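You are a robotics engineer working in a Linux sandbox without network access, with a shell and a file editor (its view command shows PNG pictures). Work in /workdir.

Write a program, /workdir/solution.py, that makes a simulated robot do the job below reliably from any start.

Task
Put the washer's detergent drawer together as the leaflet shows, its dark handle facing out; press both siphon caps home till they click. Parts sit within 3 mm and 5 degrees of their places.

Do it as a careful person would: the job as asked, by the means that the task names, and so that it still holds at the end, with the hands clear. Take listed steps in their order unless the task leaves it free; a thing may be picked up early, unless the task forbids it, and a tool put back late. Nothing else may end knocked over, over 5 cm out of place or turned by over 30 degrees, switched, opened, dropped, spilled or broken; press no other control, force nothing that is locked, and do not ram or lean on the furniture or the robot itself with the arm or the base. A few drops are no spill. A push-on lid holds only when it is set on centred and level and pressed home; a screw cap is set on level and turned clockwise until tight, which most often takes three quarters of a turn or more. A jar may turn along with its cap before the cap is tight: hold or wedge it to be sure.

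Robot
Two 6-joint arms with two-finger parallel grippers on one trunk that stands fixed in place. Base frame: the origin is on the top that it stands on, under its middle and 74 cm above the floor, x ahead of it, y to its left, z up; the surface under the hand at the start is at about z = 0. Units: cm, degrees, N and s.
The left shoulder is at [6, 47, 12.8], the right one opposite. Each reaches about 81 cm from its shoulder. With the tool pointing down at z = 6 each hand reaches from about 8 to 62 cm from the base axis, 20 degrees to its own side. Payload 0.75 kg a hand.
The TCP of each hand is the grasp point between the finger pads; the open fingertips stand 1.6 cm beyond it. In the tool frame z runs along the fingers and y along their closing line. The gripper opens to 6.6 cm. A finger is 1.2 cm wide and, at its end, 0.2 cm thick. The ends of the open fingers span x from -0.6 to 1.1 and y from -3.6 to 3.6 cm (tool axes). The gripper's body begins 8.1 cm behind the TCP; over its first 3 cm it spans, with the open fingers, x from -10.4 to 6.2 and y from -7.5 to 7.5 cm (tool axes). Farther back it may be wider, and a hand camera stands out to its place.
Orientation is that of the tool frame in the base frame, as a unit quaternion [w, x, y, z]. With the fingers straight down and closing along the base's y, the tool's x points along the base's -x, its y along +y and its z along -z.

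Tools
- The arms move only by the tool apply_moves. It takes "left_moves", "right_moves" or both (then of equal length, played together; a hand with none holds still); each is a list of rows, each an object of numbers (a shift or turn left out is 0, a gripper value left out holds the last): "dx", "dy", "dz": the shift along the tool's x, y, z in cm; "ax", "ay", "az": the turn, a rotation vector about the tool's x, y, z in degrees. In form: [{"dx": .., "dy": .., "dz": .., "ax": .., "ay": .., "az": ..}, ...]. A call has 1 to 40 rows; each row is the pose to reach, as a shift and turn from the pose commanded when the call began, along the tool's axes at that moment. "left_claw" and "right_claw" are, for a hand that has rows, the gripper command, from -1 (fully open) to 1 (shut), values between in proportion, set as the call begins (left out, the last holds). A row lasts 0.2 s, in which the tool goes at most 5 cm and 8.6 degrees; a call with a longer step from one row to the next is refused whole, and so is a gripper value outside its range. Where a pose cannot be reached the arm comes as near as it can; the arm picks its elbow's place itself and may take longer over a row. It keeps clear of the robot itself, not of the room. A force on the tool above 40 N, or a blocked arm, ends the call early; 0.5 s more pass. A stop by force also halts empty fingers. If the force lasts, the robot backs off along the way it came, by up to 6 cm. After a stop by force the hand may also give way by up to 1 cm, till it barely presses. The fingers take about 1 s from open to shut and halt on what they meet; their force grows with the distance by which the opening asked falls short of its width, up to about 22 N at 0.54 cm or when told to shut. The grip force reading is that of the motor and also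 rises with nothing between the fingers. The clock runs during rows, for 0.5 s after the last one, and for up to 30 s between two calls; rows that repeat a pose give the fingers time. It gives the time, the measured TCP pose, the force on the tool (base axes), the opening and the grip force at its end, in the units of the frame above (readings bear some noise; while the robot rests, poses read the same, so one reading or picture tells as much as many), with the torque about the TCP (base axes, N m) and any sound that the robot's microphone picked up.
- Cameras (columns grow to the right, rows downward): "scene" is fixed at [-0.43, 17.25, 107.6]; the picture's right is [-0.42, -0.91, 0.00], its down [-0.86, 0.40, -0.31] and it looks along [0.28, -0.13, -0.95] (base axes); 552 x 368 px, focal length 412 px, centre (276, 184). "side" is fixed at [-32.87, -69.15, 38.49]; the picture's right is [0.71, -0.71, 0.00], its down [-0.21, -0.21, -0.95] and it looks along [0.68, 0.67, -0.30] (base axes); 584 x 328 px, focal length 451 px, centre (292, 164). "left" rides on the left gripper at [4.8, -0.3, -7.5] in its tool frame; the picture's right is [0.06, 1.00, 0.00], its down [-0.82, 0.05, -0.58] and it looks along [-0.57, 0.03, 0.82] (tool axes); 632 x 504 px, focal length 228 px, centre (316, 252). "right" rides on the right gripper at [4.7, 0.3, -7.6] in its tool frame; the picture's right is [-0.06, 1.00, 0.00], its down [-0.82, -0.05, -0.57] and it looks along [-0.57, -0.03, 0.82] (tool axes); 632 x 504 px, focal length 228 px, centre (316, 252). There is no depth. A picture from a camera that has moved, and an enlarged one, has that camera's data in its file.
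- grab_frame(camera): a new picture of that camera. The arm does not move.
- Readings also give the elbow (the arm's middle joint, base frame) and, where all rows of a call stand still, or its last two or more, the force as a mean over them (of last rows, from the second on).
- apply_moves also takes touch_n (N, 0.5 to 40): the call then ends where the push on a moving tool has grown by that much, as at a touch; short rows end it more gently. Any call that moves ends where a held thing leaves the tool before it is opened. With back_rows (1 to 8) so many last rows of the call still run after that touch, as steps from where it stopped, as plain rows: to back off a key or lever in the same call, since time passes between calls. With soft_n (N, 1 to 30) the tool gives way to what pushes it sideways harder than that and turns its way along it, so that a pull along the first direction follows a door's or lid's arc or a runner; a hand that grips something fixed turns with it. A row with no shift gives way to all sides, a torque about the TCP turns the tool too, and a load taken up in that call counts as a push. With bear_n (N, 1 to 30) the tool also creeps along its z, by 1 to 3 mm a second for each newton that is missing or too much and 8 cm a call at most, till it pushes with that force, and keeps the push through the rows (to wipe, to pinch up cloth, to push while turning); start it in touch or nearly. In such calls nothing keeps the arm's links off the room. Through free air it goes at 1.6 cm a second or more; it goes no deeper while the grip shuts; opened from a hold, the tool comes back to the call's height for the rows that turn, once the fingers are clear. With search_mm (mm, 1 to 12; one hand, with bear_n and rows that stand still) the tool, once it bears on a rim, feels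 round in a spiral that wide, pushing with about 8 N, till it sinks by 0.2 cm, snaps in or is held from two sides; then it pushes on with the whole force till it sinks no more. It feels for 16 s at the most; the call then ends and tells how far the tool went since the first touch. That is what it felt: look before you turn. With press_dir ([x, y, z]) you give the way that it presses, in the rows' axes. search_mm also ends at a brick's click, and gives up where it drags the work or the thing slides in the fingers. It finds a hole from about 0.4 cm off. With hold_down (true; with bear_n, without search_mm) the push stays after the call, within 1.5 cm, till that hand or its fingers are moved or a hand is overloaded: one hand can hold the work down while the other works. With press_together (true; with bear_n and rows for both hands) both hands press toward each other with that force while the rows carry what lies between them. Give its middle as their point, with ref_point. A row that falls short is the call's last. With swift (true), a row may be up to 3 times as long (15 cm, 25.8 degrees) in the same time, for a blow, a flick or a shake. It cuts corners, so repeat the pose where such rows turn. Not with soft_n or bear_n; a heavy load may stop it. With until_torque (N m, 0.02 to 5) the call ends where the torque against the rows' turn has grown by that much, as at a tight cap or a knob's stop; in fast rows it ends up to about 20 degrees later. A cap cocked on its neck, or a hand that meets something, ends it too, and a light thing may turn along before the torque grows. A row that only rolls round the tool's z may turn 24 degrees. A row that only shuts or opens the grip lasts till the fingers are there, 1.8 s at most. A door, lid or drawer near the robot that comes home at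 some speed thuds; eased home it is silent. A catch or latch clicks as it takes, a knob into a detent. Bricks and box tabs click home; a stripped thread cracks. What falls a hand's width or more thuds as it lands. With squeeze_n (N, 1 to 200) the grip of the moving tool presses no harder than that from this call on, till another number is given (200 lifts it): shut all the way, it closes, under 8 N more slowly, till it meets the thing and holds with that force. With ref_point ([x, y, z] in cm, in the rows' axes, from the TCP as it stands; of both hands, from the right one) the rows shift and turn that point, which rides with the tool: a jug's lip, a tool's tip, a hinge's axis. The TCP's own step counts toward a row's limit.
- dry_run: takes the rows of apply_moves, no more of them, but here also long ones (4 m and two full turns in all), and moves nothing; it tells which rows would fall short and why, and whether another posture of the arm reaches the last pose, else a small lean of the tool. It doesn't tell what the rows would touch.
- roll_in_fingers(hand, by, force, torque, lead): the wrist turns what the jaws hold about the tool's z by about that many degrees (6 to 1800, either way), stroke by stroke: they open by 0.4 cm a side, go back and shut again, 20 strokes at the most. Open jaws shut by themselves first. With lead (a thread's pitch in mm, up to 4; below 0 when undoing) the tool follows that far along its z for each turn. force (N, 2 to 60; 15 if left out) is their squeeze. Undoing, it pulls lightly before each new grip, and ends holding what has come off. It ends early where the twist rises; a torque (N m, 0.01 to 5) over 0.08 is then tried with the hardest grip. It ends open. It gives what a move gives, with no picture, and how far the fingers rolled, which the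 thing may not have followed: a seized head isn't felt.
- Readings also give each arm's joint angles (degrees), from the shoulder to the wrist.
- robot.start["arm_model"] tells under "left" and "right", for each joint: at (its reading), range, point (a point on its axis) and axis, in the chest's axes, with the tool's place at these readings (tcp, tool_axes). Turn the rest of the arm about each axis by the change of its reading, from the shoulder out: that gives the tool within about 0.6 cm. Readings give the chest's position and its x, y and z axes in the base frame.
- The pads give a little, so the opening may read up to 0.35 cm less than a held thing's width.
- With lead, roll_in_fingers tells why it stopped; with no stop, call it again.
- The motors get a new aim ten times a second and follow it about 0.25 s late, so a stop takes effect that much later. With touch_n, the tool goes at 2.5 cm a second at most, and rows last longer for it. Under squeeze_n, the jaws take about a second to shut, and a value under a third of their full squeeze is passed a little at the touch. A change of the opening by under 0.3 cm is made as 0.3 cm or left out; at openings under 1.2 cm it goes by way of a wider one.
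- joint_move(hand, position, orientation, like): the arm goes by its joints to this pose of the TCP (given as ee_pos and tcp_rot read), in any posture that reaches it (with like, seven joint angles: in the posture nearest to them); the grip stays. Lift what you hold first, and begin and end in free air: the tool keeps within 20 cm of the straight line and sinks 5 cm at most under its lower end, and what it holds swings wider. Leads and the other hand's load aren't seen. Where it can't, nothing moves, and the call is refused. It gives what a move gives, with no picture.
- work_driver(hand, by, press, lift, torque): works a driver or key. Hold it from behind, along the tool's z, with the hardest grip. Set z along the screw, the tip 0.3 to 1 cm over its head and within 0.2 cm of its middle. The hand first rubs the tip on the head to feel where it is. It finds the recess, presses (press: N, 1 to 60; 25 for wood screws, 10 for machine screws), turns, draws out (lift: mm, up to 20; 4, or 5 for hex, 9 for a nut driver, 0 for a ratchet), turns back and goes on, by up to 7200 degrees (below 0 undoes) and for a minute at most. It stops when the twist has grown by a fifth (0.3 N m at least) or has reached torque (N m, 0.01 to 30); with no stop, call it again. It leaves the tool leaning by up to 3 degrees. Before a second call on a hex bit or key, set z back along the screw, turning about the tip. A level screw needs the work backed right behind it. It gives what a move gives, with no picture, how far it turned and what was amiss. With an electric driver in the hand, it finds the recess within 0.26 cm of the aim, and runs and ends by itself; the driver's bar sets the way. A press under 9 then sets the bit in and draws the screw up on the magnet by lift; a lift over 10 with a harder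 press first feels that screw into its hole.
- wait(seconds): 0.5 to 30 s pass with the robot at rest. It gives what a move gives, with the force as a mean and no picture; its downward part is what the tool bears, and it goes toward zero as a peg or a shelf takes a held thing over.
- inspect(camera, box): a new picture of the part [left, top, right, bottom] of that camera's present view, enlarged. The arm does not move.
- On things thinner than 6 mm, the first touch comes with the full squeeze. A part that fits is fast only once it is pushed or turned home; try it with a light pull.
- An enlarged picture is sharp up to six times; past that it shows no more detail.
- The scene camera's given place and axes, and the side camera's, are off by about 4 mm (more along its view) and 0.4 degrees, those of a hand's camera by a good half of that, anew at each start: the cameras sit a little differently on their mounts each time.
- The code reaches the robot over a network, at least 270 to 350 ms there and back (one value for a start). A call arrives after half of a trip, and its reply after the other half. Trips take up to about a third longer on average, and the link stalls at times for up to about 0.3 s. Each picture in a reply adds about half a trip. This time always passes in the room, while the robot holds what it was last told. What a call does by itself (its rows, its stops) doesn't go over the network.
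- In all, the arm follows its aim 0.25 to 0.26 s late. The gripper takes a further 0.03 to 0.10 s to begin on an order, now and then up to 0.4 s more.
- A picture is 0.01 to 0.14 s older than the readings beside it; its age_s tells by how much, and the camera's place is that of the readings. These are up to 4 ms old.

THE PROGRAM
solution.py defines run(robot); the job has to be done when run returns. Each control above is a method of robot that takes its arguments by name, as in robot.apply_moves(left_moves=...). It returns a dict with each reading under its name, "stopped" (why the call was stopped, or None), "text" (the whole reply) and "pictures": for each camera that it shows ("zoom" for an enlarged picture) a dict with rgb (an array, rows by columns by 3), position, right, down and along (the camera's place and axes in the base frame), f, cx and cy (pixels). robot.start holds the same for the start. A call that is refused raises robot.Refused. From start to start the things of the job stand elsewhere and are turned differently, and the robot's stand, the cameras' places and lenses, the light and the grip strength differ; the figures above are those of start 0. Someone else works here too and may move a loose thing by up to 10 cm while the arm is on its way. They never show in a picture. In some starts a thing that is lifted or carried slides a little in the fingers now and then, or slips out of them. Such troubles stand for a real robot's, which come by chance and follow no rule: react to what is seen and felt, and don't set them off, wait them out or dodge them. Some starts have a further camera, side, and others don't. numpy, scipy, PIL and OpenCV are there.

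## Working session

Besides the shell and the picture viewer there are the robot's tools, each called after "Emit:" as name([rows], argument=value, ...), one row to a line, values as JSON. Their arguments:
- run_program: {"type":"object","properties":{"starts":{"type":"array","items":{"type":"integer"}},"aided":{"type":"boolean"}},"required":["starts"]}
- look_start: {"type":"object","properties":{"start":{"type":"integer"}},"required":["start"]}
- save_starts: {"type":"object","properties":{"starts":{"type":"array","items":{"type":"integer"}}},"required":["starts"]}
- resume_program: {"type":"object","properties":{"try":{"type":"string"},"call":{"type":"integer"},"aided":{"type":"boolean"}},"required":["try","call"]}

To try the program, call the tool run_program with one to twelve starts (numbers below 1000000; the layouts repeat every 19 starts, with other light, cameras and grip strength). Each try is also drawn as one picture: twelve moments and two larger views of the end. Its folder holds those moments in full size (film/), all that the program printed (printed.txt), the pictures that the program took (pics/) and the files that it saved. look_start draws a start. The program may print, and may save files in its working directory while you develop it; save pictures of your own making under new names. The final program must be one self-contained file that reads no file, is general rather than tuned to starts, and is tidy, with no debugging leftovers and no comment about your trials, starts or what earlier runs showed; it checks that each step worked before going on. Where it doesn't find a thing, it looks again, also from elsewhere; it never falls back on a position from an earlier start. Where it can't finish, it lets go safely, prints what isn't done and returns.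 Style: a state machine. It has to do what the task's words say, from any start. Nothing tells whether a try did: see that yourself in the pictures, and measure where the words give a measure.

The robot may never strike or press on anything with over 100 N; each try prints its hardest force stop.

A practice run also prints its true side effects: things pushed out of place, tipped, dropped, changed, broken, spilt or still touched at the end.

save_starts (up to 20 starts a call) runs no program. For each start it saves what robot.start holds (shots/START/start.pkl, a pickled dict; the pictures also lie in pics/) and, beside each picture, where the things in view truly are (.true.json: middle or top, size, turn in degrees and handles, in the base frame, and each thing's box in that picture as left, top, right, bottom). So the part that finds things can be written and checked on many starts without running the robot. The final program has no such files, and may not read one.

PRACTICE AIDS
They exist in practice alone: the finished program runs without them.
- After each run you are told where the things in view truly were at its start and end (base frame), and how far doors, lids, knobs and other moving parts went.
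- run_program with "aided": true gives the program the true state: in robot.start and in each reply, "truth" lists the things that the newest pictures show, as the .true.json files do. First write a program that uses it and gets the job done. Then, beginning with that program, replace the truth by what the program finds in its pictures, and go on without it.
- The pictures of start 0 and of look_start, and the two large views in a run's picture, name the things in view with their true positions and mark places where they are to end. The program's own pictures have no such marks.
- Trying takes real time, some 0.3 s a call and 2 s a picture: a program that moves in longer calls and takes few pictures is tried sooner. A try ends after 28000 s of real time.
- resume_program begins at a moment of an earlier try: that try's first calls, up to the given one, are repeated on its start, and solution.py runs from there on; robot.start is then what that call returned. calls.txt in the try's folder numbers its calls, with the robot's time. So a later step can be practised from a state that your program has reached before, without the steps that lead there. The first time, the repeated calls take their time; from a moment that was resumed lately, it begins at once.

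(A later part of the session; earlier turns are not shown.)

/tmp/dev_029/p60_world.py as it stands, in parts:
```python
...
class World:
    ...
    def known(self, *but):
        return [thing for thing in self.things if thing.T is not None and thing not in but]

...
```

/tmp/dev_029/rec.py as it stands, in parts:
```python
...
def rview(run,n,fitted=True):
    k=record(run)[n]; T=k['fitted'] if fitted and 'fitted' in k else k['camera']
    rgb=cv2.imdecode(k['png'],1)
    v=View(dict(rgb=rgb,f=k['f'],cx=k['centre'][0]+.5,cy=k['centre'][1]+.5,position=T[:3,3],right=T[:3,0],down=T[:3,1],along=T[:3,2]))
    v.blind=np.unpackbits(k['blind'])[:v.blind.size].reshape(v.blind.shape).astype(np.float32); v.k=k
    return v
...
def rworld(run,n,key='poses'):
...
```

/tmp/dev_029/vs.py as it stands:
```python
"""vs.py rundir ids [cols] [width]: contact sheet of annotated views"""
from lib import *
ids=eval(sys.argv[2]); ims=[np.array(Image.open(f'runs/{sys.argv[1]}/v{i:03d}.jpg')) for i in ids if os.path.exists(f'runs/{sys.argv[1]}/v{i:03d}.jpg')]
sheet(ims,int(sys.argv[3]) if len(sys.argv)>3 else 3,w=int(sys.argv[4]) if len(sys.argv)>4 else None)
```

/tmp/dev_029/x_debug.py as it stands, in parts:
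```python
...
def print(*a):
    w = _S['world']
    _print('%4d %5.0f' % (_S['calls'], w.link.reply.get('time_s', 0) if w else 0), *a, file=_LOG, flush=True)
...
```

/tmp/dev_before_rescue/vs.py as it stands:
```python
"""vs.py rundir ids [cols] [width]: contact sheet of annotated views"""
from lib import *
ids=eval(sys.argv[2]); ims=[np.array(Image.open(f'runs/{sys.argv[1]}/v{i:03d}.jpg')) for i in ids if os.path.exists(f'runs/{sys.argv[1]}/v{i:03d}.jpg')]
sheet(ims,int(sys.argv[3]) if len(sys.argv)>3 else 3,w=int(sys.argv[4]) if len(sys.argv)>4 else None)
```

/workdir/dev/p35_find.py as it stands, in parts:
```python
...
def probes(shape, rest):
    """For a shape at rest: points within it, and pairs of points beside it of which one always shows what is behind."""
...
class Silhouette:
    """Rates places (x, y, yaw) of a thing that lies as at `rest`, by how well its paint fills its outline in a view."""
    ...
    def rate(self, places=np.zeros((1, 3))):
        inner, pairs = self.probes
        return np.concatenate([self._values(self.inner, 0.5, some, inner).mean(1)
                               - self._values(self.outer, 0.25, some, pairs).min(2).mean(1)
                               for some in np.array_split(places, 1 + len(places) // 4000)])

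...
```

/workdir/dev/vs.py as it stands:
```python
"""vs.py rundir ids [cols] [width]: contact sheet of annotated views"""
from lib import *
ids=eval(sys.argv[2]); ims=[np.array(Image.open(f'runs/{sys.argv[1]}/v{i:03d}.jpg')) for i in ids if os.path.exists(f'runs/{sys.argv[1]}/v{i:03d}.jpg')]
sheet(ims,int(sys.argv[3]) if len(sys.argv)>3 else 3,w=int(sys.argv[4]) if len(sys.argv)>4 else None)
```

```bash
cd /workdir && cat dev/p80_machine.py dev/p25_things.py dev/t48.py
```

```text
# ----------------------------------------------------------------------------
# The job, as a state machine: each state does its work and names the next
# ----------------------------------------------------------------------------

MOST_SETBACKS, MOST_MOVES, MOST_PRESSES = 7, 12, 3


class Job:
    """Setbacks, moves and presses are counted for the part in hand; `clicks` were heard before its turn."""

    def __init__(self, robot):
        self.world = World(robot)
        self.skills = Skills(self.world)
        self.to_do, self.move = list(self.world.parts), None
        self.setbacks = self.moves = self.presses = self.clicks = 0

    @property
    def part(self):
        return self.to_do[0]

    def run(self):
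        state = self.clear_view
        while state:
            try:
                state = state()
            except (Trouble, np.linalg.LinAlgError, cv2.error) as trouble:
                print(f"Setback: {trouble}.")
                self.setbacks += 1
                state = self.recover if self.setbacks <= MOST_SETBACKS and self.to_do else self.stand_down

    def clear_view(self):
        for hand in self.world.hands:
            hand.step(self.skills.home(hand), pace=0.8, rests=1)
        return self.survey

    def survey(self):
        world = self.world
        self.skills.go_home()
        ready = all(hand.calibration.is_done() for hand in world.hands)
        needed = [world.drawer, world.leaflet] + ([self.part] if ready else [])
        for thing in world.survey(needed):
            if (ready or thing in needed) and not self.skills.search(thing) and thing in needed:
                raise Trouble(f"cannot find the {thing.name}")
        self.skills.go_home()
        return self.calibrate if not ready else self.press if self.part.seated else self.plan

    def calibrate(self):
        world = self.world
        hand, was = next(hand for hand in world.hands if not hand.calibration.is_done()), world.drawer.T
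        self.skills.calibrate(hand)
        self.skills.go_home(hand)
        if not world.confirm(world.drawer, was, doubtful=False) or gap(was, world.drawer.T)[0] > 0.5:
            hand.calibration.sightings.clear()
            raise Trouble("the drawer has moved")
        world.drawer_at_first = world.drawer.T
        if hand.side == "left":
            world.find_side_wall(hand)
        return self.survey

    def plan(self):
        if not self.part.examined and not self.world.hand_with(self.part):
            self.skills.examine(self.part)
        self.move, self.moves = plan_move(self.world, self.part, self.skills.rng), self.moves + 1
        if self.move is None or self.moves > MOST_MOVES:
            raise Trouble(f"no hand can bring the {self.part.name} to its place")
        return self.drag if self.move.purpose == "drag" else self.take

    def drag(self):
        self.skills.drag(self.move)
        return self.survey

    def take(self):
        if self.move.hand.load is None:
            self.skills.take(self.move)
        return {"seat": self.insert, "park": self.park, "shove": self.shove, "hand over": self.hand_over}[self.move.purpose]

    def park(self):
        self.skills.lift(self.move.hand)
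        self.skills.touch_down(self.move)
        if self.move.thing.stands:
            self.skills.let_go(self.move.hand)
            self.move.thing.T = self.move.end
        else:
            self.skills.lift(self.move.hand)
        return self.survey

    def shove(self):
        self.skills.shove(self.move)
        return self.survey

    def hand_over(self):
        self.skills.lift(self.move.hand)
        self.skills.hand_over(self.move.hand)
        return self.survey

    def insert(self):
        self.skills.lift(self.move.hand)
        self.skills.insert(self.move)
        return self.release

    def release(self):
        if not self.skills.release(self.move):
            self.skills.retake(self.move)
            raise Trouble(f"the {self.part.name} did not sit in its place")
        self.world.join(self.part)
        return self.press if self.part.wants_press else self.next_part

    def press(self):
        if self.world.link.clicks == self.clicks:
            self.skills.press(self.part)
            self.presses += 1
        self.part.wants_press = self.world.link.clicks == self.clicks
        return self.survey if self.part.wants_press and self.presses < MOST_PRESSES else self.next_part

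    def next_part(self):
        self.to_do.pop(0)
        self.setbacks, self.moves, self.presses, self.clicks = 0, 0, 0, self.world.link.clicks
        return self.survey if self.to_do else self.stand_down

    def recover(self):
        for hand in self.world.hands:
            if not self.skills.is_home(hand):
                hand.mishaps.append(hand.joints())
                self.skills.get_clear(hand)
        return self.survey

    def stand_down(self):
        """Put down whatever is still held, take the hands away, and tell what is not done."""
        world, skills = self.world, self.skills
        for hand in world.hands:
            with contextlib.suppress(Trouble):
                skills.get_clear(hand)
                if hand.load is not None:
                    skills.put_away(hand)
            with contextlib.suppress(Trouble):
                skills.go_home(hand)
        undone = [f"the {part.name} is not in" if not part.seated else f"the {part.name} has not clicked"
                  for part in world.parts if not part.seated or part.wants_press]
        print("Not done: " + "; ".join(undone) + "." if undone else "The drawer is put together.")


def run(robot):
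    Job(robot).run()
# ----------------------------------------------------------------------------
# The things of the job
# ----------------------------------------------------------------------------

FLOOR, RIM, LEDGE = 0.4, 4.4, 0.8
DIVIDER_X, BAY_X = 2.7, {"blue": 0.0, "green": 5.5}
POST_Y, POST_TOP, INSERT_Y, GATE_X, GATE_Y, PEG_Y, PEG_TOP = 6.2, 3.5, -4.0, -5.68, 1.0, -10.95, 3.2
CAP_RADIUS, CAP_LENGTH, PLATE_HEIGHT = 1.05, 5.6, 5.8
HOLDER_FLOOR, HOLDER_PITCH = 0.8, 4.5
LEAFLET_LEAN, LEAFLET_DEPTH = 30.0, 19.0
FINGERTIP, FULL_OPENING = 1.6, 6.6
HALF_TURN, OVERTURN, TOPPLE = turn("z", 180), turn("y", 180), turn("x", -90)
SWIVELS = (0, -14, 14, -28, 28)


def tool_down(yaw, lean=0.0):
    """The tool pointing down; a lean moves the wrist toward `yaw` and raises the camera's side."""
    return turn("z", yaw) @ turn("y", 180 + lean)


def with_tip_at(tip, attitude):
    return pose(tip) @ attitude @ shift(z=-FINGERTIP)


class Grip:
    """A tool pose in a thing's frame, and the width that the fingers close on."""

    def __init__(self, T, width, play=2.6):
        self.T, self.width = T, width
        self.wide, self.loose = min(FULL_OPENING, width + play), min(FULL_OPENING, width + min(play, 1.4))


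def top_grips(place, width, leans=(0, 20), play=2.6):
    """Grips across the y of `place`, with the lower corner of the fingertips at its origin."""
    leans = sorted({sign * lean for lean in leans for sign in (-1, 1)})
    return [Grip(place @ with_tip_at(0.6 * abs(math.sin(math.radians(lean))) * UP, tool_down(yaw, lean)), width, play)
            for lean in leans for yaw in (0, 180)]


# The side that tells which way round a part lies: its normal, dark spots on lighter ground, and the turn that hides it.
Face = collections.namedtuple("Face", "normal spots ground backward")


class Node:
    """Something with a pose: a camera, or a thing."""

    def __init__(self, T=None):
        self.T = None if T is None else T.copy()


class Thing(Node):
    """Something on the table. Its pose is None while it is not known; `near` is where it was then last seen.

    `rest` is its pose when it rests at the origin, `twins` are the turns that leave it
    alike, and `lookalikes` the moves that leave its outline much alike. It is sought
    within the range of `yaws`. It is `astray` if it has fallen, and may then lie tilted or on
    other things; `falls` are the poses in which it lies on the bare table after that.
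    """

    def __init__(self, name, shape, grips=(), rest=np.eye(4), twins=(np.eye(4),), lookalikes=(), yaws=(0, 180), falls=()):
        self.name, self.shape, self.body, self.grips = name, shape, shape, grips
        self.rest, self.twins, self.lookalikes, self.yaws = rest, twins, lookalikes, yaws
        self.falls = [shift(z=-carry(T, shape.corners)[:, 2].min()) @ T for T in (R @ pose(-shape.middle) for R in falls)]
        self.radius, self.near = np.linalg.norm(np.ptp(shape.bounds, axis=0)) / 2, None
        self.core = shape.boxes[0].mean(0) * UP
        self.astray, self.examined, self.faces = False, False, ()
        super().__init__()

    def middle(self):
        return carry(self.T, self.shape.middle)


class Part(Thing):
    """A thing that goes into the drawer.

    `seat` is its place in the drawer's frame, `hurdles` are the heights above that at which
    it has to get through something narrow, and `bias` is the way off its seat in which that is easiest.
    The fingers open at the height `let_go`. `swivels` are the angles by which closing fingers may
    turn it on the table. `odd_grips` (place, width) serve only to pick it up after a fall, and
    all `faces` but the last only to tell how it has fallen.
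    """

    def __init__(self, name, shape, grips, seat, hurdles, let_go=0.0, swivels=(0,), faces=(), bias=np.eye(4),
                 odd_grips=(), **more):
        super().__init__(name, shape, grips, **more)
        self.seat, self.hurdles, self.bias, self.let_go = seat, hurdles, bias, let_go
        self.swivels, self.faces = swivels, faces
        self.odd_grips = [grip for place, width in odd_grips for grip in top_grips(place, width, (0, 20, 35), 1.2)]
        self.seated = self.lifted = False
        self.wants_press = bool(shape.rods)
        self.stands = self.rest[2, 3] != HOLDER_FLOOR
        (x0, y0, _), (x1, y1, _) = shape.bounds
        self.feet = np.array([[x0, 0, 0], [x1, 0, 0], [0, y0, 0], [0, y1, 0]])


def make_drawer():
    """Origin under the middle of the tub; y runs from the front to the back."""
    tub = [block(-8.5, -8.2, -10, 10, 0, RIM), block(8.2, 8.5, -10, 10, 0, RIM),
           block(-8.2, 8.2, -10, -9.7, 0, RIM), block(-8.2, 8.2, 9.7, 10, 0, RIM),
           block(-7, 7, -12.1, -10, 0, LEDGE)]
    hiders = [block(-8.2, 8.2, -9.7, 9.7, 0, FLOOR), slab(-3.4, GATE_Y, 0.8, 1.0, 0, RIM),
              slab(-7.9, GATE_Y, 0.6, 1.0, 0, RIM)]
    hiders += [slab(x, y, 1.0, 0.6, 0, RIM - 0.05) for x in (-DIVIDER_X, DIVIDER_X) for y in (-9.4, 9.4)]
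    hiders += [slab(x, POST_Y, 1.0, 1.0, 0, POST_TOP) for x in BAY_X.values()]
    hiders += [slab(x, INSERT_Y + y, 3.2, 0.3, 0, 1.2) for x in BAY_X.values() for y in (-2.9, 2.9)]
    hiders += [slab(x, PEG_Y, 0.9, 0.9, 0, PEG_TOP) for x in (-5, 5)]
    marks = [(slab(x, 1.9, 2.4, 1.4, 0, FLOOR + 0.02), UP, colour) for colour, x in BAY_X.items()]
    marks += [(slab(x, 0, 0.23, 17.6, 0, FLOOR + 0.02), UP, "line") for x in (-DIVIDER_X, DIVIDER_X)]
    places = [shift(x, y, RIM - 1.2) @ turn("z", 90) for x, y in ((-8.35, -3), (-8.35, 4), (8.35, 1.5))]
    places += [shift(x, y, RIM - 1.2) for x in (-5.6, 0) for y in (-9.85, 9.85)]
    grips = [grip for place in places for grip in top_grips(place, 0.3, (0, 15, 30))]
    lookalikes = [shift(y=-1.0), HALF_TURN, shift(y=-1.0) @ HALF_TURN, shift(y=-2.1) @ HALF_TURN]
    return Thing("drawer", Shape("white", tub, hiders, marks=marks, step=0.3), grips, lookalikes=lookalikes, yaws=(0, 360))


def make_leaflet():
    """A sheet that leans back toward its y."""
    shape = Shape("white", [block(-21, 21, 0, 0.2, 0, 30.4)], step=0.6)
    return Thing("leaflet", shape, rest=turn("x", -LEAFLET_LEAN), yaws=(-135, -45))


def make_holder():
    bars = [slab(0, y + side, 10, 0.8, 0, 2.2) for y in (-HOLDER_PITCH, 0, HOLDER_PITCH) for side in (-0.6, 0.6)]
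    return Thing("holder", Shape("wood", hiders=[slab(0, 0, 10, 12, 0, HOLDER_FLOOR)] + bars))


def make_plate(name, colour, length, tab, seat):
    cuts = [slab(x, 0, 0.8, 0.4, -0.02, 0.4) for x in (-length / 2 + 0.05, length / 2 - 0.05)]
    shape = Shape(colour, [slab(0, 0, length, 0.3, 0, 4.0), slab(0, 0, tab, 0.3, 4.0, PLATE_HEIGHT)],
                  step=0.25 if length > 10 else 0.12, blanks=cuts)
    grips = top_grips(shift(z=4.35), 0.3, (0, 12, 24, 36))
    odd = [(shift(0, -0.03, 4.9) @ TOPPLE @ turn("z", 90), tab), (shift(z=1.3) @ OVERTURN, 0.3)]
    odd += [(shift(side * (length / 2 - 1.3), 0, 1.8) @ turn("y", 90 * side), 0.3) for side in (-1, 1)]
    if length < FULL_OPENING:
        odd.append((shift(0, -0.03, 1.5) @ TOPPLE @ turn("z", 90), length))
    else:
        odd += [(shift(x, -0.03, 2.0) @ TOPPLE, 4.0) for x in (-8.5, -6.5, -4.5, 4.5, 6.5, 8.5)]
    return Part(name, shape, grips, seat, [RIM - FLOOR], rest=shift(z=HOLDER_FLOOR), twins=(np.eye(4), HALF_TURN),
                lookalikes=[shift(x=x * length) for x in (-0.12, -0.06, 0.06, 0.12)], falls=[TOPPLE], odd_grips=odd)


def make_insert(name, colour):
    walls = [slab(x, 0, 0.28, 5.4, 0, 3.8) for x in (-2.31, 2.31)]
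    walls += [slab(0, y, 4.34, 0.28, 0, 3.8) for y in (-2.56, 2.56)]
    hiders = [slab(0, 0, 4.4, 4.9, 0, 0.3), slab(0, 0, 4.4, 0.4, 0, 3.8)]
    shape = Shape(colour, walls + [slab(0, 0, 2.6, 0.4, 3.8, 5.8)], hiders, step=0.15)
    grips = top_grips(shift(z=4.25), 0.4, (0, 12, 24, 36, 46, 55))
    grips += top_grips(shift(z=2.2) @ turn("z", 90), 4.9, (46, 55, 62))
    odd = [(shift(z=1.8) @ OVERTURN @ turn("z", 90), 4.9)]
    odd += [(shift(0.2 * side, 0, 1.6) @ turn("y", 90 * side), 5.4) for side in (-1, 1)]
    seat = shift(BAY_X[colour], INSERT_Y, FLOOR)
    return Part(name, shape, grips, seat, [PLATE_HEIGHT, 0.75], swivels=SWIVELS, twins=(np.eye(4), HALF_TURN),
                lookalikes=[turn("z", 90)], falls=[TOPPLE, turn("y", 90), turn("x", 141)], odd_grips=odd)


def make_fascia():
    """The handle is on the side of -y."""
    shape = Shape("white", [slab(0, 0, 19.0, 1.8, 0, 6.0)], [block(-5.5, 5.5, -1.3, -0.9, 3.0, 4.4)])
    grips = top_grips(shift(z=4.5), 1.8, (0, 12, 24, 36, 46))
    along = np.arange(-4.5, 5, 1.0)
    spots, ground = (np.array([[x, y, z] for x in along]) for y, z in ((-1.2, 3.9), (-0.92, 5.4)))
    handle = Face(np.array([0, -1.0, 0]), spots, ground, HALF_TURN)
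    spots, ground = (np.array([[side * x + dx, 0, 0] for side in (-1, 1) for dx in (-0.15, 0, 0.15)]) for x in (5.0, 3.5))
    holes = Face(-UP, spots, ground, shift(z=6.0) @ OVERTURN)
    odd = [(shift(x, -0.6 * side, 3.0) @ turn("x", -90 * side), 6.0) for side in (-1, 1) for x in (-6.5, -4, 4, 6.5)]
    odd.append((shift(z=1.5) @ OVERTURN, 1.8))
    return Part("fascia", shape, grips, shift(0, PEG_Y, LEDGE), [RIM - LEDGE], swivels=SWIVELS, faces=(holes, handle),
                bias=shift(y=-0.17), falls=[TOPPLE, inv(TOPPLE)], odd_grips=odd)


def make_cap(colour):
    """Origin in the middle of the mouth; z runs to the closed end, and x down when it lies."""
    shape = Shape(colour, rods=[(0, 0, CAP_RADIUS, 0, CAP_LENGTH)], step=0.2)
    grips = [Grip(shift(z=4.3 if slant < 60 else 2.8) @ tool_down(yaw, lean) @ shift(z=0.55 - FINGERTIP), 2 * CAP_RADIUS)
             for slant in (40, 47, 54, 70, 90, 110, 130) for yaw, lean in ((0, -slant), (180, slant))]
    ring = np.array([[math.cos(a), math.sin(a), 0.0] for a in np.arange(12) * math.pi / 6])
    mouth = Face(-UP, 0.25 * ring, 0.83 * ring, shift(z=CAP_LENGTH) @ turn("x", 180))
    return Part(f"{colour} cap", shape, grips, shift(BAY_X[colour], POST_Y, FLOOR), [POST_TOP - FLOOR], 1.2, SWIVELS, [mouth],
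                rest=shift(-CAP_LENGTH / 2, 0, CAP_RADIUS) @ turn("y", 90), twins=[turn("z", a) for a in range(0, 360, 15)],
                falls=[np.eye(4)])


def make_parts():
    """The parts in the order of the leaflet."""
    dividers = [make_plate(f"{name} divider", "grey", 19.2, 4.0, shift(x, 0, FLOOR) @ turn("z", 90))
                for name, x in (("right", DIVIDER_X), ("left", -DIVIDER_X))]
    gate = make_plate("gate", "yellow", 4.8, 2.4, shift(GATE_X, GATE_Y, FLOOR))
    inserts = [make_insert("softener insert", "blue"), make_insert("bleach insert", "green")]
    return [make_cap("blue"), make_cap("green"), *dividers, gate, *inserts, make_fascia()]
from rec import *
import lib
run=sys.argv[1]; name=sys.argv[2]
for n in eval(sys.argv[3]):
    w=rworld(run,n,'before'); v=rview(run,n,False); k=v.k
    v.changed=np.unpackbits(k['changed'])[:v.blind.size].reshape(v.blind.shape).astype(np.float32)
    t=next(t for t in w.things if t.name==name); t.astray=True; t.lifted=True; t.T=None
    print('view',n,k['name'],v.f)
    for rest in [t.rest,*t.falls]:
        for rate,T in Silhouette(v,t,w.known(w.holder),rest).guesses():
            t.T=T; s='  rate %.2f %s'%(rate,place_of(t,T).round(1))
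            for astray in (False,True):
                t.T=T; t.astray=astray; e,_=fit([(v,t)],[table_tie(t)],w.known(),0.8)
                s+=' | q%.2f ov%d z%.1f'%(soundness(e),overlaps(t,w.known()),t.middle()[2])
            print(s); t.T=None
```

```bash
cd /workdir && cat dev/dr.sh dev/lg.sh dev/x_drop.py && bash dev/dr.sh 030 | cut -c1-170 | head -90
```

```text
for d in runs/$1_start*; do echo "== ${d#*start}"; grep -E "DROP|   TRUE|GIVEN UP|TAKE|DRAG|Setback|release|hand_over d|Error" $d/log.txt | grep -v "forced drop" | grep -vE "seek|close_on| cap" | sed -E 's/^ *([0-9]+) +[0-9]+ +/\1 /; s/ cost.*//; s/Setback: (the )?/!/; s/release (True|False).*/REL \1/; s/ +/ /g; s/DROP (.*) at .* low/DROP \1 low/; s/^[0-9]+ TRUE/T/; s/(right|left|softener|bleach) (divider|insert)/\2/g; s/TAKE //; s/ can bring.*//; s/hand over/HO/' | cut -c1-85 | awk '{k=$0; sub(/^[0-9]+ /,"",k); if(k==p){n++}else{if(n)printf " x%d",n+1; printf "; %s",$0; n=0}; p=k}' | cut -c1-2200; echo; done
#!/bin/bash
# lg.sh RUNDIR FROM TO [grep -v pattern]
grep -v -E "^ +(File|r = |self\.|~|job|state)${4:+|$4}" runs/$1/log.txt | awk -v a=${2:-0} -v b=${3:-99999} '$1+0>=a && $1+0<=b' | sed -E 's/-0\./-./g; s/([ [|a-z])0\./\1./g; s/ +/ /g' | cut -c1-200
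_DROP = dict(done=set(), rng=None, which=('divider', 'gate', 'insert', 'fascia'))
_travel = Hand.travel
def _true(part):
    key = {'right divider': 'divider', 'left divider': 'divider', 'blue cap': 'blue siphon', 'green cap': 'green siphon'}.get(part.name, part.name)
    truth = _S.get('truth', []); truth = truth['things'] if isinstance(truth, dict) else truth
    return ' '.join('%s y%s t%s z%s' % (t.get('centre'), t.get('yaw'), t.get('tilt'), t.get('foot_top_z')) for t in truth if key in t['name'])
def _travel2(self, route):
    part = self.load
    if _DROP['rng'] is None: _DROP['rng'] = np.random.default_rng(int(abs(self.link.robot.start['pictures']['scene']['position'][0]) * 1000))
    if not isinstance(part, Part) or part.name in _DROP['done'] or (_DROP['which'] and not any(k in part.name for k in _DROP['which'])):
        return _travel(self, route)
    _DROP['done'].add(part.name)
    qs = [self.joints(), *route]; L = np.cumsum([0] + [np.abs(b - a) @ LEVERS for a, b in itertools.pairwise(qs)])
    t = _DROP['rng'].uniform(0.02, 1.0) * L[-1]; k = int(np.searchsorted(L, t))
    _travel(self, qs[1:k] + [qs[k - 1] + (qs[k] - qs[k - 1]) * (t - L[k - 1]) / (L[k] - L[k - 1])])
    self.send([], rests=3, **{f"{self.side}_claw": max(-1.0, 1 - 2 * (self.hold.width + 0.9) / FULL_OPENING)})
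    print('DROP', part.name, 'at %.2f' % (t / L[-1]), part.middle().round(1), 'low %.1f' % carry(part.T, part.shape.corners)[:, 2].min())
    self.link.picture('scene')
    print('   TRUE', _true(part))
    raise Trouble('forced drop')
Hand.travel = _travel2
_stand = Job.stand_down
def _stand2(self):
    if len(self.to_do) <= 1 or _over(): return _stand(self)
    print('GIVEN UP', self.part.name)
    for hand in self.world.hands:
        with contextlib.suppress(Trouble):
            self.skills.get_clear(hand)
            if hand.load is not None: self.skills.put_away(hand)
        if hand.load is not None: hand.open(FULL_OPENING)
    return self.next_part
Job.stand_down = _stand2
MOST_SETBACKS = 5
_wrap(Skills, 'close_on', lambda s, r, m, T: 'w %.2f TRUE %s' % (m.hand.opening(), _true(m.thing)))
_wrap(World, 'seek', lambda s, r, t, *a, **k: '%s %s astray=%s TRUE %s' % (t.name, r, t.astray, _true(t) if t.near is not None else ''))
def _over(): return time.time() - _S['t0'] > 3000 or _S['calls'] > 1150
_survey = Job.survey
def _survey2(self):
    return self.stand_down if _over() else _survey(self)
Job.survey = _survey2
MOST_SETBACKS = 4
_wrap(Skills, 'drag', lambda s, r, m: 'TRUE %s' % _true(m.thing), lambda s, m: 'DRAG %s by %s TRUE %s' % (_mv(m), (m.end - m.start)[:3, 3], _true(m.thing)))
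== 113
; 63 park fascia right; 76 DROP fascia low 7.7; T [28.2, -29.0, 3.0] y-16.0 t0 z[0.0, 6.0]; 150 REL True x2; 247 seat divider left; 259 DROP divider low 11.9; T [19.2, 8.

== 12
; 126 REL True x2; 207 seat divider left; 218 DROP divider low 8.0; T [27.2, 25.8, 3.7] y-86.0 t0 z[0.8, 6.6] [28.0, 18.1, 2.4] y-76.0 t90 z[2.2, 2.5]; 229 seat divider l

== 14
; 115 REL True x2; 223 seat divider left; 234 DROP divider low 5.7; T [27.7, 34.3, 3.7] y-90.0 t0 z[0.8, 6.6] [28.5, 25.0, 3.7] y-90.0 t8 z[0.8, 6.6]; 251 seat divider le

== 17
; 110 REL True x2; 182 seat divider left; 195 DROP divider low 10.4; T [29.8, 31.5, 3.7] y-76.0 t0 z[0.8, 6.6] [34.1, 11.7, 0.2] y-81.0 t90 z[0.0, 0.3]; 206 seat divider 

== 3
; 143 REL True x2; 236 seat divider left; 249 DROP divider low 9.4; T [33.1, 24.5, 3.7] y-87.0 t0 z[0.8, 6.6] [34.3, 2.5, 2.8] y-162.0 t87 z[0.4, 5.3]; 266 HO divider lef

== 5
; 124 REL True x2; 221 seat divider left; 234 DROP divider low 10.7; T [40.1, 28.8, 3.7] y-100.0 t0 z[0.8, 6.6] [37.7, 15.3, 0.2] y-94.0 t90 z[0.0, 0.3]; 252 HO divider l

== 7
; 99 REL True x2; 176 seat divider left; 190 DROP divider low 10.4; T [28.1, 24.0, 3.7] y-107.0 t8 z[0.8, 6.6] [26.3, 14.8, 3.7] y-107.0 t0 z[0.8, 6.6]; 198 seat divider 

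== 9
; 104 REL True x2; 177 seat divider left; 192 DROP divider low 9.6; T [23.9, 25.5, 3.7] y-97.0 t0 z[0.8, 6.6] [23.5, 11.7, 0.5] y-84.0 t81 z[-0.1, 1.1]; 216 HO divider le
```

```bash
cd /workdir && cat dev/rec.py dev/x_debug.py | cut -c1-200; ls runs 2>/dev/null | tail -12; ls
```

```text
from lib import *
_K={}
def record(run):
    if run not in _K: _K[run]=pickle.load(open(f'runs/{run}/views.pkl','rb'))
    return _K[run]
def rview(run,n,fitted=True):
    k=record(run)[n]; T=k['fitted'] if fitted and 'fitted' in k else k['camera']
    rgb=cv2.imdecode(k['png'],1)
    v=View(dict(rgb=rgb,f=k['f'],cx=k['centre'][0]+.5,cy=k['centre'][1]+.5,position=T[:3,3],right=T[:3,0],down=T[:3,1],along=T[:3,2]))
    v.blind=np.unpackbits(k['blind'])[:v.blind.size].reshape(v.blind.shape).astype(np.float32); v.k=k
    return v
def rthings(run,n,key='poses'):
    k=record(run)[n]; th={t.name:t for t in [make_drawer(),make_leaflet(),make_holder()]+make_parts()}
    for nm,T in k.get(key,k['before']).items(): th[nm].T=T
    return th
class _Still:
    Refused=RuntimeError
    def __init__(s,L): s.start=pickle.load(open(f'shots/{L}/start.pkl','rb'))
def set_joints(w,h,q):
    T=chain(h.side,q)[3]; w.link.reply=dict(w.link.reply); x,y,z,ww=Rotation.from_matrix(T[:3,:3]).as_quat()
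    w.link.reply[h.side+'_ee_pos'],w.link.reply[h.side+'_tcp_rot']=T[:3,3],[ww,x,y,z]
def rworld(run,n,key='poses'):
    k=record(run)[n]; w=World(_Still(int(run.split('start')[1])%19))
    for t in w.things: t.T=k.get(key,k['before'])[t.name]
    for p in w.parts:
        if p.name in k['seated']: w.join(p)
    for i,h in enumerate(w.hands):
        set_joints(w,h,k['q'][i])
        ks=[v for v in record(run).values()][-60:]
        E=np.array([joints_for(h.side,v['tools'][i])-v['q'][i] for v in ks if joints_for(h.side,v['tools'][i]) is not None]); h.calibration.offsets[:6]=np.median(E,0)
    return w
def place_of(thing, T):
    L = T @ inv(thing.rest)
    return np.r_[L[:2, 3], yaw_of(L)] if not thing.astray else np.r_[carry(T, thing.shape.middle), T[2, :3]]
import pickle, sys, time, traceback, os
np.set_printoptions(precision=2, suppress=True, linewidth=200)
_LOG = open('log.txt', 'w'); _S = dict(n=0, calls=0, pics=0, world=None, depth=0, t0=time.time()); _KEEP = {}
_print = print
def print(*a):
    w = _S['world']
    _print('%4d %5.0f' % (_S['calls'], w.link.reply.get('time_s', 0) if w else 0), *a, file=_LOG, flush=True)
def _say(*a):
    print(*a); _print(*a)
def _draw(view, edges, text):
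    im = np.ascontiguousarray((255 * (view.rgb.clip(0, 255) / 255) ** 0.75).astype(np.uint8))
    for e in edges:
        if e.view is not view or not len(e.p): continue
        u = view.pixels(carry(e.part.T, e.p))
        ok = ((np.abs(e.misfit()[0]) < 2 * e.sharpness()[:, None]) * e.weight).max(1) > 0.2
        for q, o, v in zip(u, ok, e.open):
            cv2.circle(im, tuple(int(x) for x in np.round(q * 16)), 14, (0, 255, 255) if o else (255, 0, 0) if v else (255, 0, 255), -1, cv2.LINE_AA, 4)
    cv2.putText(im, text, (5, 20), 0, 0.6, (255, 255, 0), 2)
    return im[..., ::-1]
_PAIRS = {}
_fit = fit
def share(edges):
    return soundness(edges)
def fit(pairs, ties, others, reach):
    for v, p in pairs: _PAIRS.setdefault(v, {})[p] = list(others)
    return _fit(pairs, ties, others, reach)
def _flush(tag):
    out = []
    for v, parts in _PAIRS.items():
        ed = [Edges(v, p, [o for o in oth if o.T is not None]).search(4) for p, oth in parts.items() if p.T is not None]
        txt = '%d:%s ' % (v.number, v.name[0]) + ' '.join('%s%.2f' % (e.part.name[:2], share([e])) for e in ed)
        cv2.imwrite('v%03d.jpg' % v.number, _draw(v, ed, txt + ' ' + tag), [1, 88]); out.append(txt)
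        _KEEP[v.number].update(fitted=v.camera.T, poses={t.name: t.T for t in _S['world'].things})
    _PAIRS.clear()
    return ' | '.join(out[-3:])
_view = World.view
def _view2(self, hand=None, around=None):
    v = _view(self, hand, around); _S['n'] += 1; v.number, v.name = _S['n'], hand.side if hand else 'scene'
    _KEEP[v.number] = dict(name=v.name, png=cv2.imencode('.png', v.rgb.clip(0, 255).astype(np.uint8))[1], blind=np.packbits(v.blind > 0), f=v.f, centre=v.centre, camera=v.camera.T,
                           changed=np.packbits(v.changed > 0), astray=[t.name for t in self.things if t.astray], before={t.name: t.T for t in self.things}, seated=[p.name for p in self.parts if p.seat
    return v
World.view = _view2
def _fmt(T):
    v = to_twist(T); return '[%.2f %.2f %.2f|%.1f %.1f %.1f]' % (*v[:3], *np.degrees(v[3:]))
def _wrap(cls, name, after=None, before=None):
    f = getattr(cls, name, None)
    if f is None: return
    def g(self, *a, **k):
        if before: print(before(self, *a, **k))
        try:
            r = f(self, *a, **k)
        except Trouble as t:
            if not hasattr(t, 'said'): t.said = True; print('  !!', name, t, _flush(name))
            raise
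        if name == 'look' and len(a[0]) == 2: return r
        if after: print(' ', name, after(self, r, *a, **k), _flush(name))
        return r
    g.__name__ = name
    setattr(cls, name, g)
def _rel(part):
    w = _S['world']; T = inv(w.drawer.T @ part.seat) @ part.T
    return _fmt(min((T @ t for t in part.twins), key=lambda X: gap(X, np.eye(4))[1]))
def _mv(m): return '%s %s %s cost %.1f lean %.0f>%.0f' % (m.purpose, m.thing.name, m.hand.side, m.cost, angle_between((m.start @ m.grip.T)[:3, 2], -UP), angle_between((m.end @ m.grip.T)[:3, 2], -UP))
def _drift(h): return _fmt(inv(h.calibration.links(h.joints())[3]) @ h.tool())
_wrap(World, 'confirm', lambda s, r, t, *a, **k: '%s %s %s' % (t.name, r, None if t.T is None else place_of(t, t.T).round(1)))
_wrap(Calibration, 'learn', before=lambda s, q, c, cov: '  learn %s %s %s' % (s.side, _fmt(inv(s.camera(q)) @ c), _flush('cal')))
_wrap(Skills, 'look', lambda s, r, h, t, a=None: '%s %s drift %s' % (t.name, place_of(t, t.T).round(1), _drift(h[0])))
_wrap(Skills, 'examine', lambda s, r, p: '%s %s' % (p.name, place_of(p, p.T).round(1)))
_wrap(Skills, 'locate', lambda s, r, h, p: '%s %s %s q%.2f' % (p.name, r, place_of(p, p.T).round(2), _S['q']))
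_wrap(Skills, 'hand_over', lambda s, r, h: 'done')
_wrap(Skills, 'take', lambda s, r, m: 'opening %.2f slip %s' % (m.hand.opening(), _fmt(inv(m.grip.T) @ m.hand.grip)), lambda s, m: 'TAKE ' + _mv(m))
_wrap(Skills, 'observe', lambda s, r, h: '%s grip %s dr %s q%.2f' % (_rel(h.load), _fmt(inv(h.hold.T) @ h.grip), place_of(s.world.drawer, s.world.drawer.T).round(1), _S['q']))
_wrap(Skills, 'release', lambda s, r, m: '%s %s q%.2f' % (r, _rel(m.thing), _S['q']))
_wrap(Skills, 'press', lambda s, r, p: s.world.link.clicks)
_wrap(Skills, 'search', lambda s, r, t: '%s %s' % (t.name, r))
_wrap(Skills, 'touch_down', lambda s, r, m: '')
_wrap(Skills, 'get_clear', lambda s, r, h: '%s %s' % (h.side, h.load and h.load.name))
_wrap(Skills, 'insert', before=lambda s, m: 'INSERT %s q %s' % (_mv(m), m.hand.calibration.readings_for(m.end @ m.grip.T).round()))
_wrap(World, 'find_side_wall', lambda s, r, h: s.side_wall)
_wrap(Hand, 'set_command', lambda s, r, q: '%s %s %s' % (s.side, (s.joints() - q).round(2), s.link.reply['stopped']))
_best = best_fit
def best_fit(*a, **k):
    r = _best(*a, **k); _S['q'] = r[0]; return r
_ARM = []
_send = Hand._send_rows
def _send2(self, path, options):
    _send(self, path, options)
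    _ARM.append((_S['calls'], self.side, self.command, self.joints(), len(path)))
    if self.load is not None and getattr(self.load, 'seat', None) is not None and np.linalg.norm((inv(_S['world'].drawer.T @ self.load.seat) @ self.load.T)[:2, 3]) < 2:
        print('      at', _rel(self.load), np.round(self.link.reply[self.side + '_ft_force']))
Hand._send_rows = _send2
class _Robot:
    def __init__(s, r): s.r, s.start, s.Refused = r, r.start, r.Refused
    def __getattr__(s, n):
        def g(**k):
            _S['calls'] += 1
            try: r = getattr(s.r, n)(**k)
            except s.Refused as e:
                print('   REFUSED', n, e); raise
            odd = {k: v for k, v in r.items() if k not in s.start and k not in ('pictures', 'truth', 'text') and v is not None and 'mean' not in k and 'joints allow' not in k and 'so far' not in k and
            if odd or r.get('stopped'): print('   reply', n, odd, r.get('stopped'))
            if r.get('truth'): _S['truth'] = r['truth']
            return r
        return g
def run(robot):
    try:
        job = _S['job'] = Job(_Robot(robot)); _S['world'] = job.world
        job.run()
    except Exception:
        print(traceback.format_exc()); _print(traceback.format_exc()[-300:])
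    print(_flush('end'))
    pickle.dump(_ARM, open('arm.pkl', 'wb'))
    pickle.dump(_KEEP, open('views.pkl', 'wb'))
    _say('calls', _S['calls'], 'real %.0f' % (time.time() - _S['t0']), 'seated', sum(p.seated for p in _S['world'].parts))
029_start14
029_start3
029_start5
029_start7
030_start113
030_start12
030_start14
030_start17
030_start3
030_start5
030_start7
030_start9
data
dev
mont.py
pics
runs
shots
solution.py
start0
tmp
```

```bash
cd /workdir && for d in runs/030_start*; do echo "== $d"; grep -E "DROP gate|seek gate|confirm gate|locate gate|GIVEN UP gate" -A0 $d/log.txt | awk '/DROP gate/{f=1} f' | head -6 | sed -E 's/ +/ /g' | cut -c1-190; done
```

```text
== runs/030_start113
 547 1336 DROP gate at 0.46 [18.3 9.5 14.8] low 11.7
--
 556 1346 confirm gate False None 176:s 
 557 1346 confirm gate False None 177:s 
 558 1346 confirm gate False None 178:s 
 559 1346 confirm gate True [14.8 11.9 6.2 0.1 0.4 -0.9] 179:s ga0.59
== runs/030_start12
 457 1103 DROP gate at 0.71 [34.3 11. 11.3] low 8.0
--
 465 1112 confirm gate False None 161:s 
 466 1112 confirm gate False None 162:s 
 467 1112 confirm gate False None 163:s 
 467 1112 seek gate False astray=True TRUE [38.8, 6.2, 0.6] y107.0 t90 z[0.4, 0.7] 
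== runs/030_start14
== runs/030_start17
 407 901 DROP gate at 0.20 [33.3 21.4 13.6] low 10.6
--
 415 909 confirm gate False None 143:s 
 416 909 confirm gate False None 144:s 
 417 909 confirm gate False None 145:s 
 417 909 seek gate False astray=True TRUE [11.9, -4.7, 2.4] y-40.0 t90 z[0.0, 4.8] 
== runs/030_start3
== runs/030_start5
 415 982 DROP gate at 0.86 [39.4 11.2 10.8] low 7.7
--
 424 994 confirm gate True [38.1 9.8 3.5 0.2 -0. 1. ] 148:s ga0.44
 424 994 seek gate True astray=True TRUE [37.6, 9.8, 2.7] y-124.0 t90 z[0.4, 5.0] 
 429 1015 locate gate True [37.62 9.39 2.54 0.96 0.28 0. ] q0.59 149:l ga0.47 | 150:l ga0.94
--
== runs/030_start7
 437 1038 DROP gate at 0.61 [28.2 10.1 10.1] low 6.8
--
 445 1046 confirm gate False None 150:s 
 446 1046 confirm gate False None 151:s 
 447 1046 confirm gate False None 152:s 
 448 1046 confirm gate False None 153:s 
== runs/030_start9
```

```bash
cd /workdir && for s in 113 7; do grep -E "DROP gate" -A14 runs/030_start$s/log.txt | sed -E 's/ +/ /g' | cut -c1-170; done; cd dev && python t48.py 030_start7 gate "[150]"; python t48.py 030_start113 gate "[176]"
```

```text
 547 1336 DROP gate at 0.46 [18.3 9.5 14.8] low 11.7
 548 1336 TRUE [18.9, 12.1, 0.2] y169.0 t90 z[0.0, 0.3]
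 548 1336 !! insert forced drop 
 548 1336 Setback: forced drop.
 550 1339 get_clear left None 
 554 1346 confirm drawer True [25.2 0.5 87.2] 174:s dr0.86
 556 1346 confirm gate False None 176:s 
 557 1346 confirm gate False None 177:s 
 558 1346 confirm gate False None 178:s 
 559 1346 confirm gate True [14.8 11.9 6.2 0.1 0.4 -0.9] 179:s ga0.59
 559 1346 seek gate True astray=True TRUE [18.9, 12.1, 0.2] y169.0 t90 z[0.0, 0.3] 
 563 1363 locate gate False [14.78 11.88 6.16 0.12 0.38 -0.92] q0.14 180:l ga0.02 | 181:l ga0.02
 569 1386 locate gate True [18.79 14.59 1.12 -0.2 0.66 -0.72] q0.56 182:r ga0.39 | 183:r ga0.06
 569 1386 examine gate [18.8 14.6 1.1 -0.2 0.7 -0.7] 
 569 1386 DRAG drag gate left cost -0.0 lean 20>20 by [7.83 1.72 0. ] TRUE [18.9, 12.1, 0.2] y169.0 t90 z[0.0, 0.3]
 437 1038 DROP gate at 0.61 [28.2 10.1 10.1] low 6.8
 438 1038 TRUE [26.2, 11.7, 1.3] y-111.0 t65 z[-0.1, 2.7]
 438 1038 !! insert forced drop 
 438 1038 Setback: forced drop.
 440 1041 get_clear left None 
 443 1046 confirm drawer True [ 28. -3.1 -103.3] 148:s dr0.86
 445 1046 confirm gate False None 150:s 
 446 1046 confirm gate False None 151:s 
 447 1046 confirm gate False None 152:s 
 448 1046 confirm gate False None 153:s 
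 449 1046 confirm gate True [25.3 11. 2.5 -0.2 0.7 -0.7] 154:s ga0.42
 449 1046 seek gate True astray=True TRUE [26.2, 11.7, 1.3] y-111.0 t65 z[-0.1, 2.7] 
 453 1065 locate gate False [25.34 10.96 2.48 -0.17 0.69 -0.7 ] q0.43 155:l ga0.07 | 156:l ga0.18
 459 1093 locate gate False [25.34 10.96 2.48 -0.17 0.69 -0.7 ] q0.24 157:r ga0.05 | 158:r ga0.07
 461 1108 !! examine cannot see how the gate has fallen Traceback (most recent call last):
  File "/workdir/dev/t48.py", line 5, in <module>
    w=rworld(run,n,'before'); v=rview(run,n,False); k=v.k
  File "/workdir/dev/rec.py", line 23, in rworld
    k=record(run)[n]; w=World(_Still(int(run.split('start')[1])%19))
      ~~~~~~^^^^^
  File "/workdir/dev/rec.py", line 4, in record
    if run not in _K: _K[run]=pickle.load(open(f'runs/{run}/views.pkl','rb'))
                                          ~~~~^^^^^^^^^^^^^^^^^^^^^^^^^^^^^^
FileNotFoundError: [Errno 2] No such file or directory: 'runs/030_start7/views.pkl'
Traceback (most recent call last):
  File "/workdir/dev/t48.py", line 5, in <module>
    w=rworld(run,n,'before'); v=rview(run,n,False); k=v.k
  File "/workdir/dev/rec.py", line 23, in rworld
    k=record(run)[n]; w=World(_Still(int(run.split('start')[1])%19))
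      ~~~~~~^^^^^
  File "/workdir/dev/rec.py", line 4, in record
    if run not in _K: _K[run]=pickle.load(open(f'runs/{run}/views.pkl','rb'))
                                          ~~~~^^^^^^^^^^^^^^^^^^^^^^^^^^^^^^
FileNotFoundError: [Errno 2] No such file or directory: 'runs/030_start113/views.pkl'
```

```bash
cd /workdir && python dev/t48.py 030_start7 gate "[150]"; python dev/t48.py 030_start113 gate "[176]"; python dev/vs.py 030_start113 "176,179,180,182" 2 480
```

```text
view 150 scene 1515.0
  rate 0.66 [26.4 10.5 83.8] | q0.24 ov0 z3.7 | q0.19 ov0 z2.9
  rate 0.61 [24.6  9.4 -9. ] | q0.31 ov0 z3.7 | q0.09 ov0 z3.3
  rate 0.48 [25.1 12.  29.9] | q0.12 ov0 z3.7 | q0.06 ov0 z3.3
  rate 0.64 [  24.5   14.6 -167.4] | q0.20 ov1 z0.2 | q0.15 ov0 z0.6
  rate 0.58 [29.7  9.9 67.5] | q0.56 ov0 z0.2 | q0.37 ov0 z3.1
  rate 0.64 [  24.5   14.6 -166.9] | q0.13 ov1 z0.1 | q0.11 ov1 z0.0
view 176 scene 1382.0
  rate 0.82 [18.3 11.5 17.4] | q0.14 ov0 z3.7 | q0.11 ov0 z4.4
  rate 0.76 [  17.2   11.8 -144.8] | q0.10 ov0 z3.7 | q0.07 ov0 z3.0
  rate 0.75 [  17.    11.5 -106.4] | q0.12 ov0 z3.7 | q0.26 ov0 z3.6
  rate 0.82 [21.7 10.3 43.7] | q0.12 ov0 z0.1 | q0.10 ov0 z0.3
  rate 0.78 [ 22.6  14.5 112.3] | q0.11 ov0 z0.1 | q0.12 ov0 z0.0
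  rate 0.77 [ 18.5   8.6 -17.6] | q0.26 ov0 z0.2 | q0.24 ov0 z0.8
```

View /workdir/tmp/a.png

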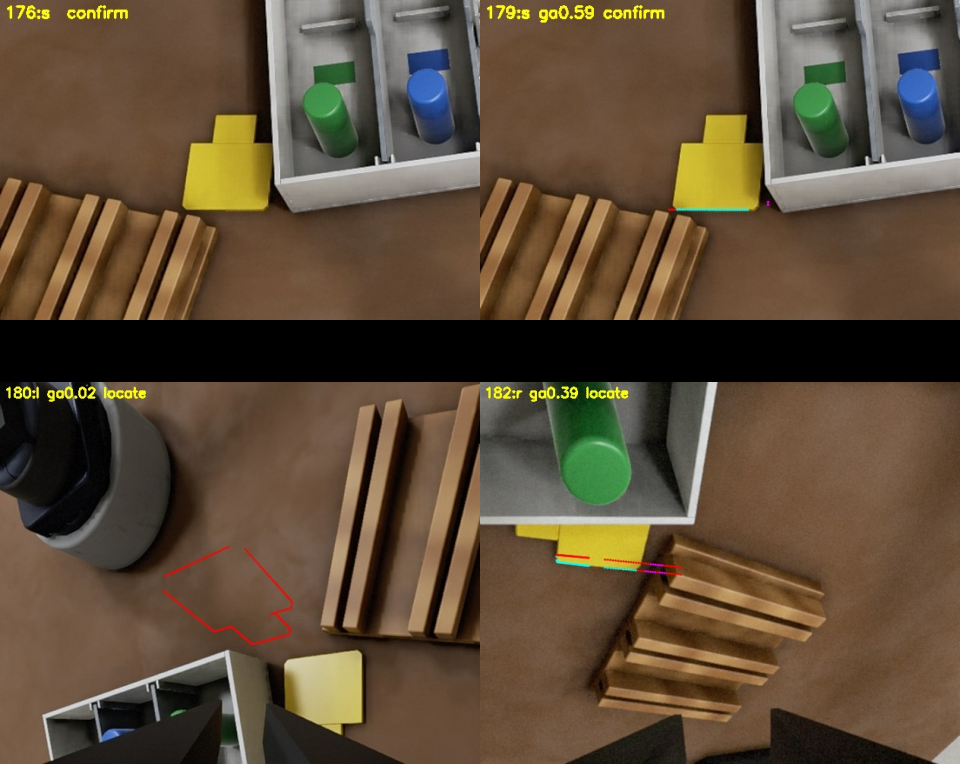

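```bash
cd /workdir && sed -n 1,95p dev/p30_vision.py && cat > dev/t49.py <<'E'
from rec import *
run='030_start113'; n=176
w=rworld(run,n,'before'); v=rview(run,n,False); k=v.k
v.changed=np.unpackbits(k['changed'])[:v.blind.size].reshape(v.blind.shape).astype(np.float32)
t=w.gate; t.astray=True; t.lifted=True; t.T=None
S=Silhouette(v,t,w.known(w.holder),t.falls[0])
for yaw in range(0,360,15):
    P=np.array([[x,y,yaw] for x in np.arange(14,24,.2) for y in np.arange(7,17,.2)]); r=S.rate(P); print(yaw,P[r.argmax()][:2].round(1),'%.2f'%r.max(),end=' | ')
print(S.probes[0].min(0),S.probes[0].max(0))
cv2.imwrite('tmp/a.png',(np.c_[S.inner,S.outer]*255).astype(np.uint8))
E
python dev/t49.py
```

```text
# ----------------------------------------------------------------------------
# Seeing: shapes are fitted to the edges in pictures
# ----------------------------------------------------------------------------

def ramp(x, low, high):
    return np.clip((x - low) / (high - low), 0.0, 1.0)


def likeness(rgb, colour):
    """How much each pixel looks like a paint, from 0 to 1."""
    r, g, b = np.moveaxis(np.log(rgb + 8.0), -1, 0)
    if colour == "blue":
        return ramp(b - r, 0.14, 0.36) * ramp(b - g, 0.08, 0.24)
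    if colour == "green":
        return ramp(g - r, 0.08, 0.26) * ramp(g - b, 0.12, 0.36)
    if colour == "yellow":
        return ramp(g - b, 0.5, 0.9) * ramp(r - g, 0.36, 0.24) * ramp(r - g, -0.1, -0.02)
    neutral = ramp(r - b, 0.54, 0.32) * ramp(r - b, -0.5, -0.3) * ramp(g - r, 0.25, 0.12)
    if colour == "white":
        return neutral * ramp(g, math.log(50), math.log(80))
    if colour == "grey":
        return neutral * ramp(g, math.log(28), math.log(40))
    if colour == "dark":
        return ramp(rgb.max(-1), 50, 30)
    return np.ones_like(r)


def white_balance(rgb):
    """The gains that make the brightest things in a picture neutral."""
    pixels = rgb.reshape(-1, 3).astype(np.float32)
    brightness = pixels.sum(1)
    low, high = np.percentile(brightness, (94, 98))
    white = pixels[(brightness >= low) & (brightness <= high)].mean(0)
    return np.clip(white[1] / white, 0.8, 1.25)


def told_pose(picture):
    u, _, vt = np.linalg.svd(np.array([picture[k] for k in ("right", "down", "along")]).T)
    return pose(picture["position"], u @ vt)


class View:
    """A picture; `camera` is the node of the camera that took it.

    `blind` masks what the robot hides, and `changed` what differs from an earlier picture.
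    """

    def __init__(self, picture, camera=None, gains=1.0):
        self.rgb = picture["rgb"].astype(np.float32) * gains
        self.f, self.centre = picture["f"], np.array([picture["cx"], picture["cy"]]) - 0.5
        self.told = told_pose(picture)
        self.camera = camera or Node(self.told)
        self.size = np.array(self.rgb.shape[1::-1])
        self.soft = cv2.GaussianBlur(self.rgb, (0, 0), 0.7)
        self.blind = self.changed = np.zeros(self.rgb.shape[:2], np.float32)

    def project(self, in_camera):
        return self.f * in_camera[..., :2] / np.maximum(in_camera[..., 2:], 0.5) + self.centre

    def pixels(self, points):
        return self.project(carry(inv(self.camera.T), points))

    def rays(self, pixels):
        flat = (np.asarray(pixels, float) - self.centre) / self.f
        return np.concatenate([flat, np.ones_like(flat[..., :1])], -1) @ self.camera.T[:3, :3].T

    def on_level(self, pixels, z):
        """Where the rays through pixels cross the height z."""
        rays, eye = self.rays(pixels), self.camera.T[:3, 3]
        return eye + rays * (z - eye[2]) / np.minimum(rays[..., 2:], -1e-3)

    def sample(self, image, pixels, outside=0):
        grid = pixels.reshape(len(pixels), -1, 2).astype(np.float32)
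        values = cv2.remap(image, grid, None, cv2.INTER_LINEAR, borderValue=(outside,) * 3)
        return values.reshape(pixels.shape[:-1] + image.shape[2:])

    def compare(self, earlier):
        """Mark what differs from a whole picture that the same camera took earlier."""
        grid = np.stack(np.meshgrid(*map(np.arange, self.size)), -1)
        then = earlier.sample(earlier.soft, (grid - self.centre) * earlier.f / self.f + earlier.centre)
        now = cv2.GaussianBlur(self.rgb, (0, 0), self.f / earlier.f * 0.8)
        self.changed = (np.abs(np.log((now + 20) / (then + 20))).max(2) > 0.15).astype(np.float32)

    def cover(self, clouds):
        """A mask of the outlines around clouds of points."""
        mask = np.zeros_like(self.blind)
        for points in clouds:
            c = carry(inv(self.camera.T), points)
            if c[:, 2].min() > 1.0:
                hull = cv2.convexHull(np.clip(self.project(c), -2e4, 2e4).round().astype(np.int32))
                cv2.fillConvexPoly(mask, hull, 1.0)
        return mask


class Edges:
0 [19.6 12.4] 0.73 | 15 [19.8 12. ] 0.72 | 30 [19.4 12.8] 0.77 | 45 [19.2 13. ] 0.80 | 60 [19.4 12.6] 0.77 | 75 [20.  12.8] 0.78 | 90 [20. 13.] 0.74 | 105 [19.4 13.2] 0.76 | 120 [19.6 13.2] 0.72 | 135 [19.6 13.4] 0.69 | 150 [19.8 13.4] 0.69 | 165 [20.  13.2] 0.69 | 180 [20.  12.8] 0.69 | 195 [19.8 12.4] 0.69 | 210 [19.2 13.2] 0.70 | 225 [18.8 13.2] 0.73 | 240 [19.4 12.2] 0.70 | 255 [20.  12.8] 0.80 | 270 [19.6 12.8] 0.72 | 285 [18.8 12.6] 0.66 | 300 [19.2 13. ] 0.76 | 315 [19.  12.6] 0.70 | 330 [19.6 12.8] 0.72 | 345 [19.8 12.4] 0.74 | [-2.4 -2.9  0. ] [2.4 2.9 0.3]
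```

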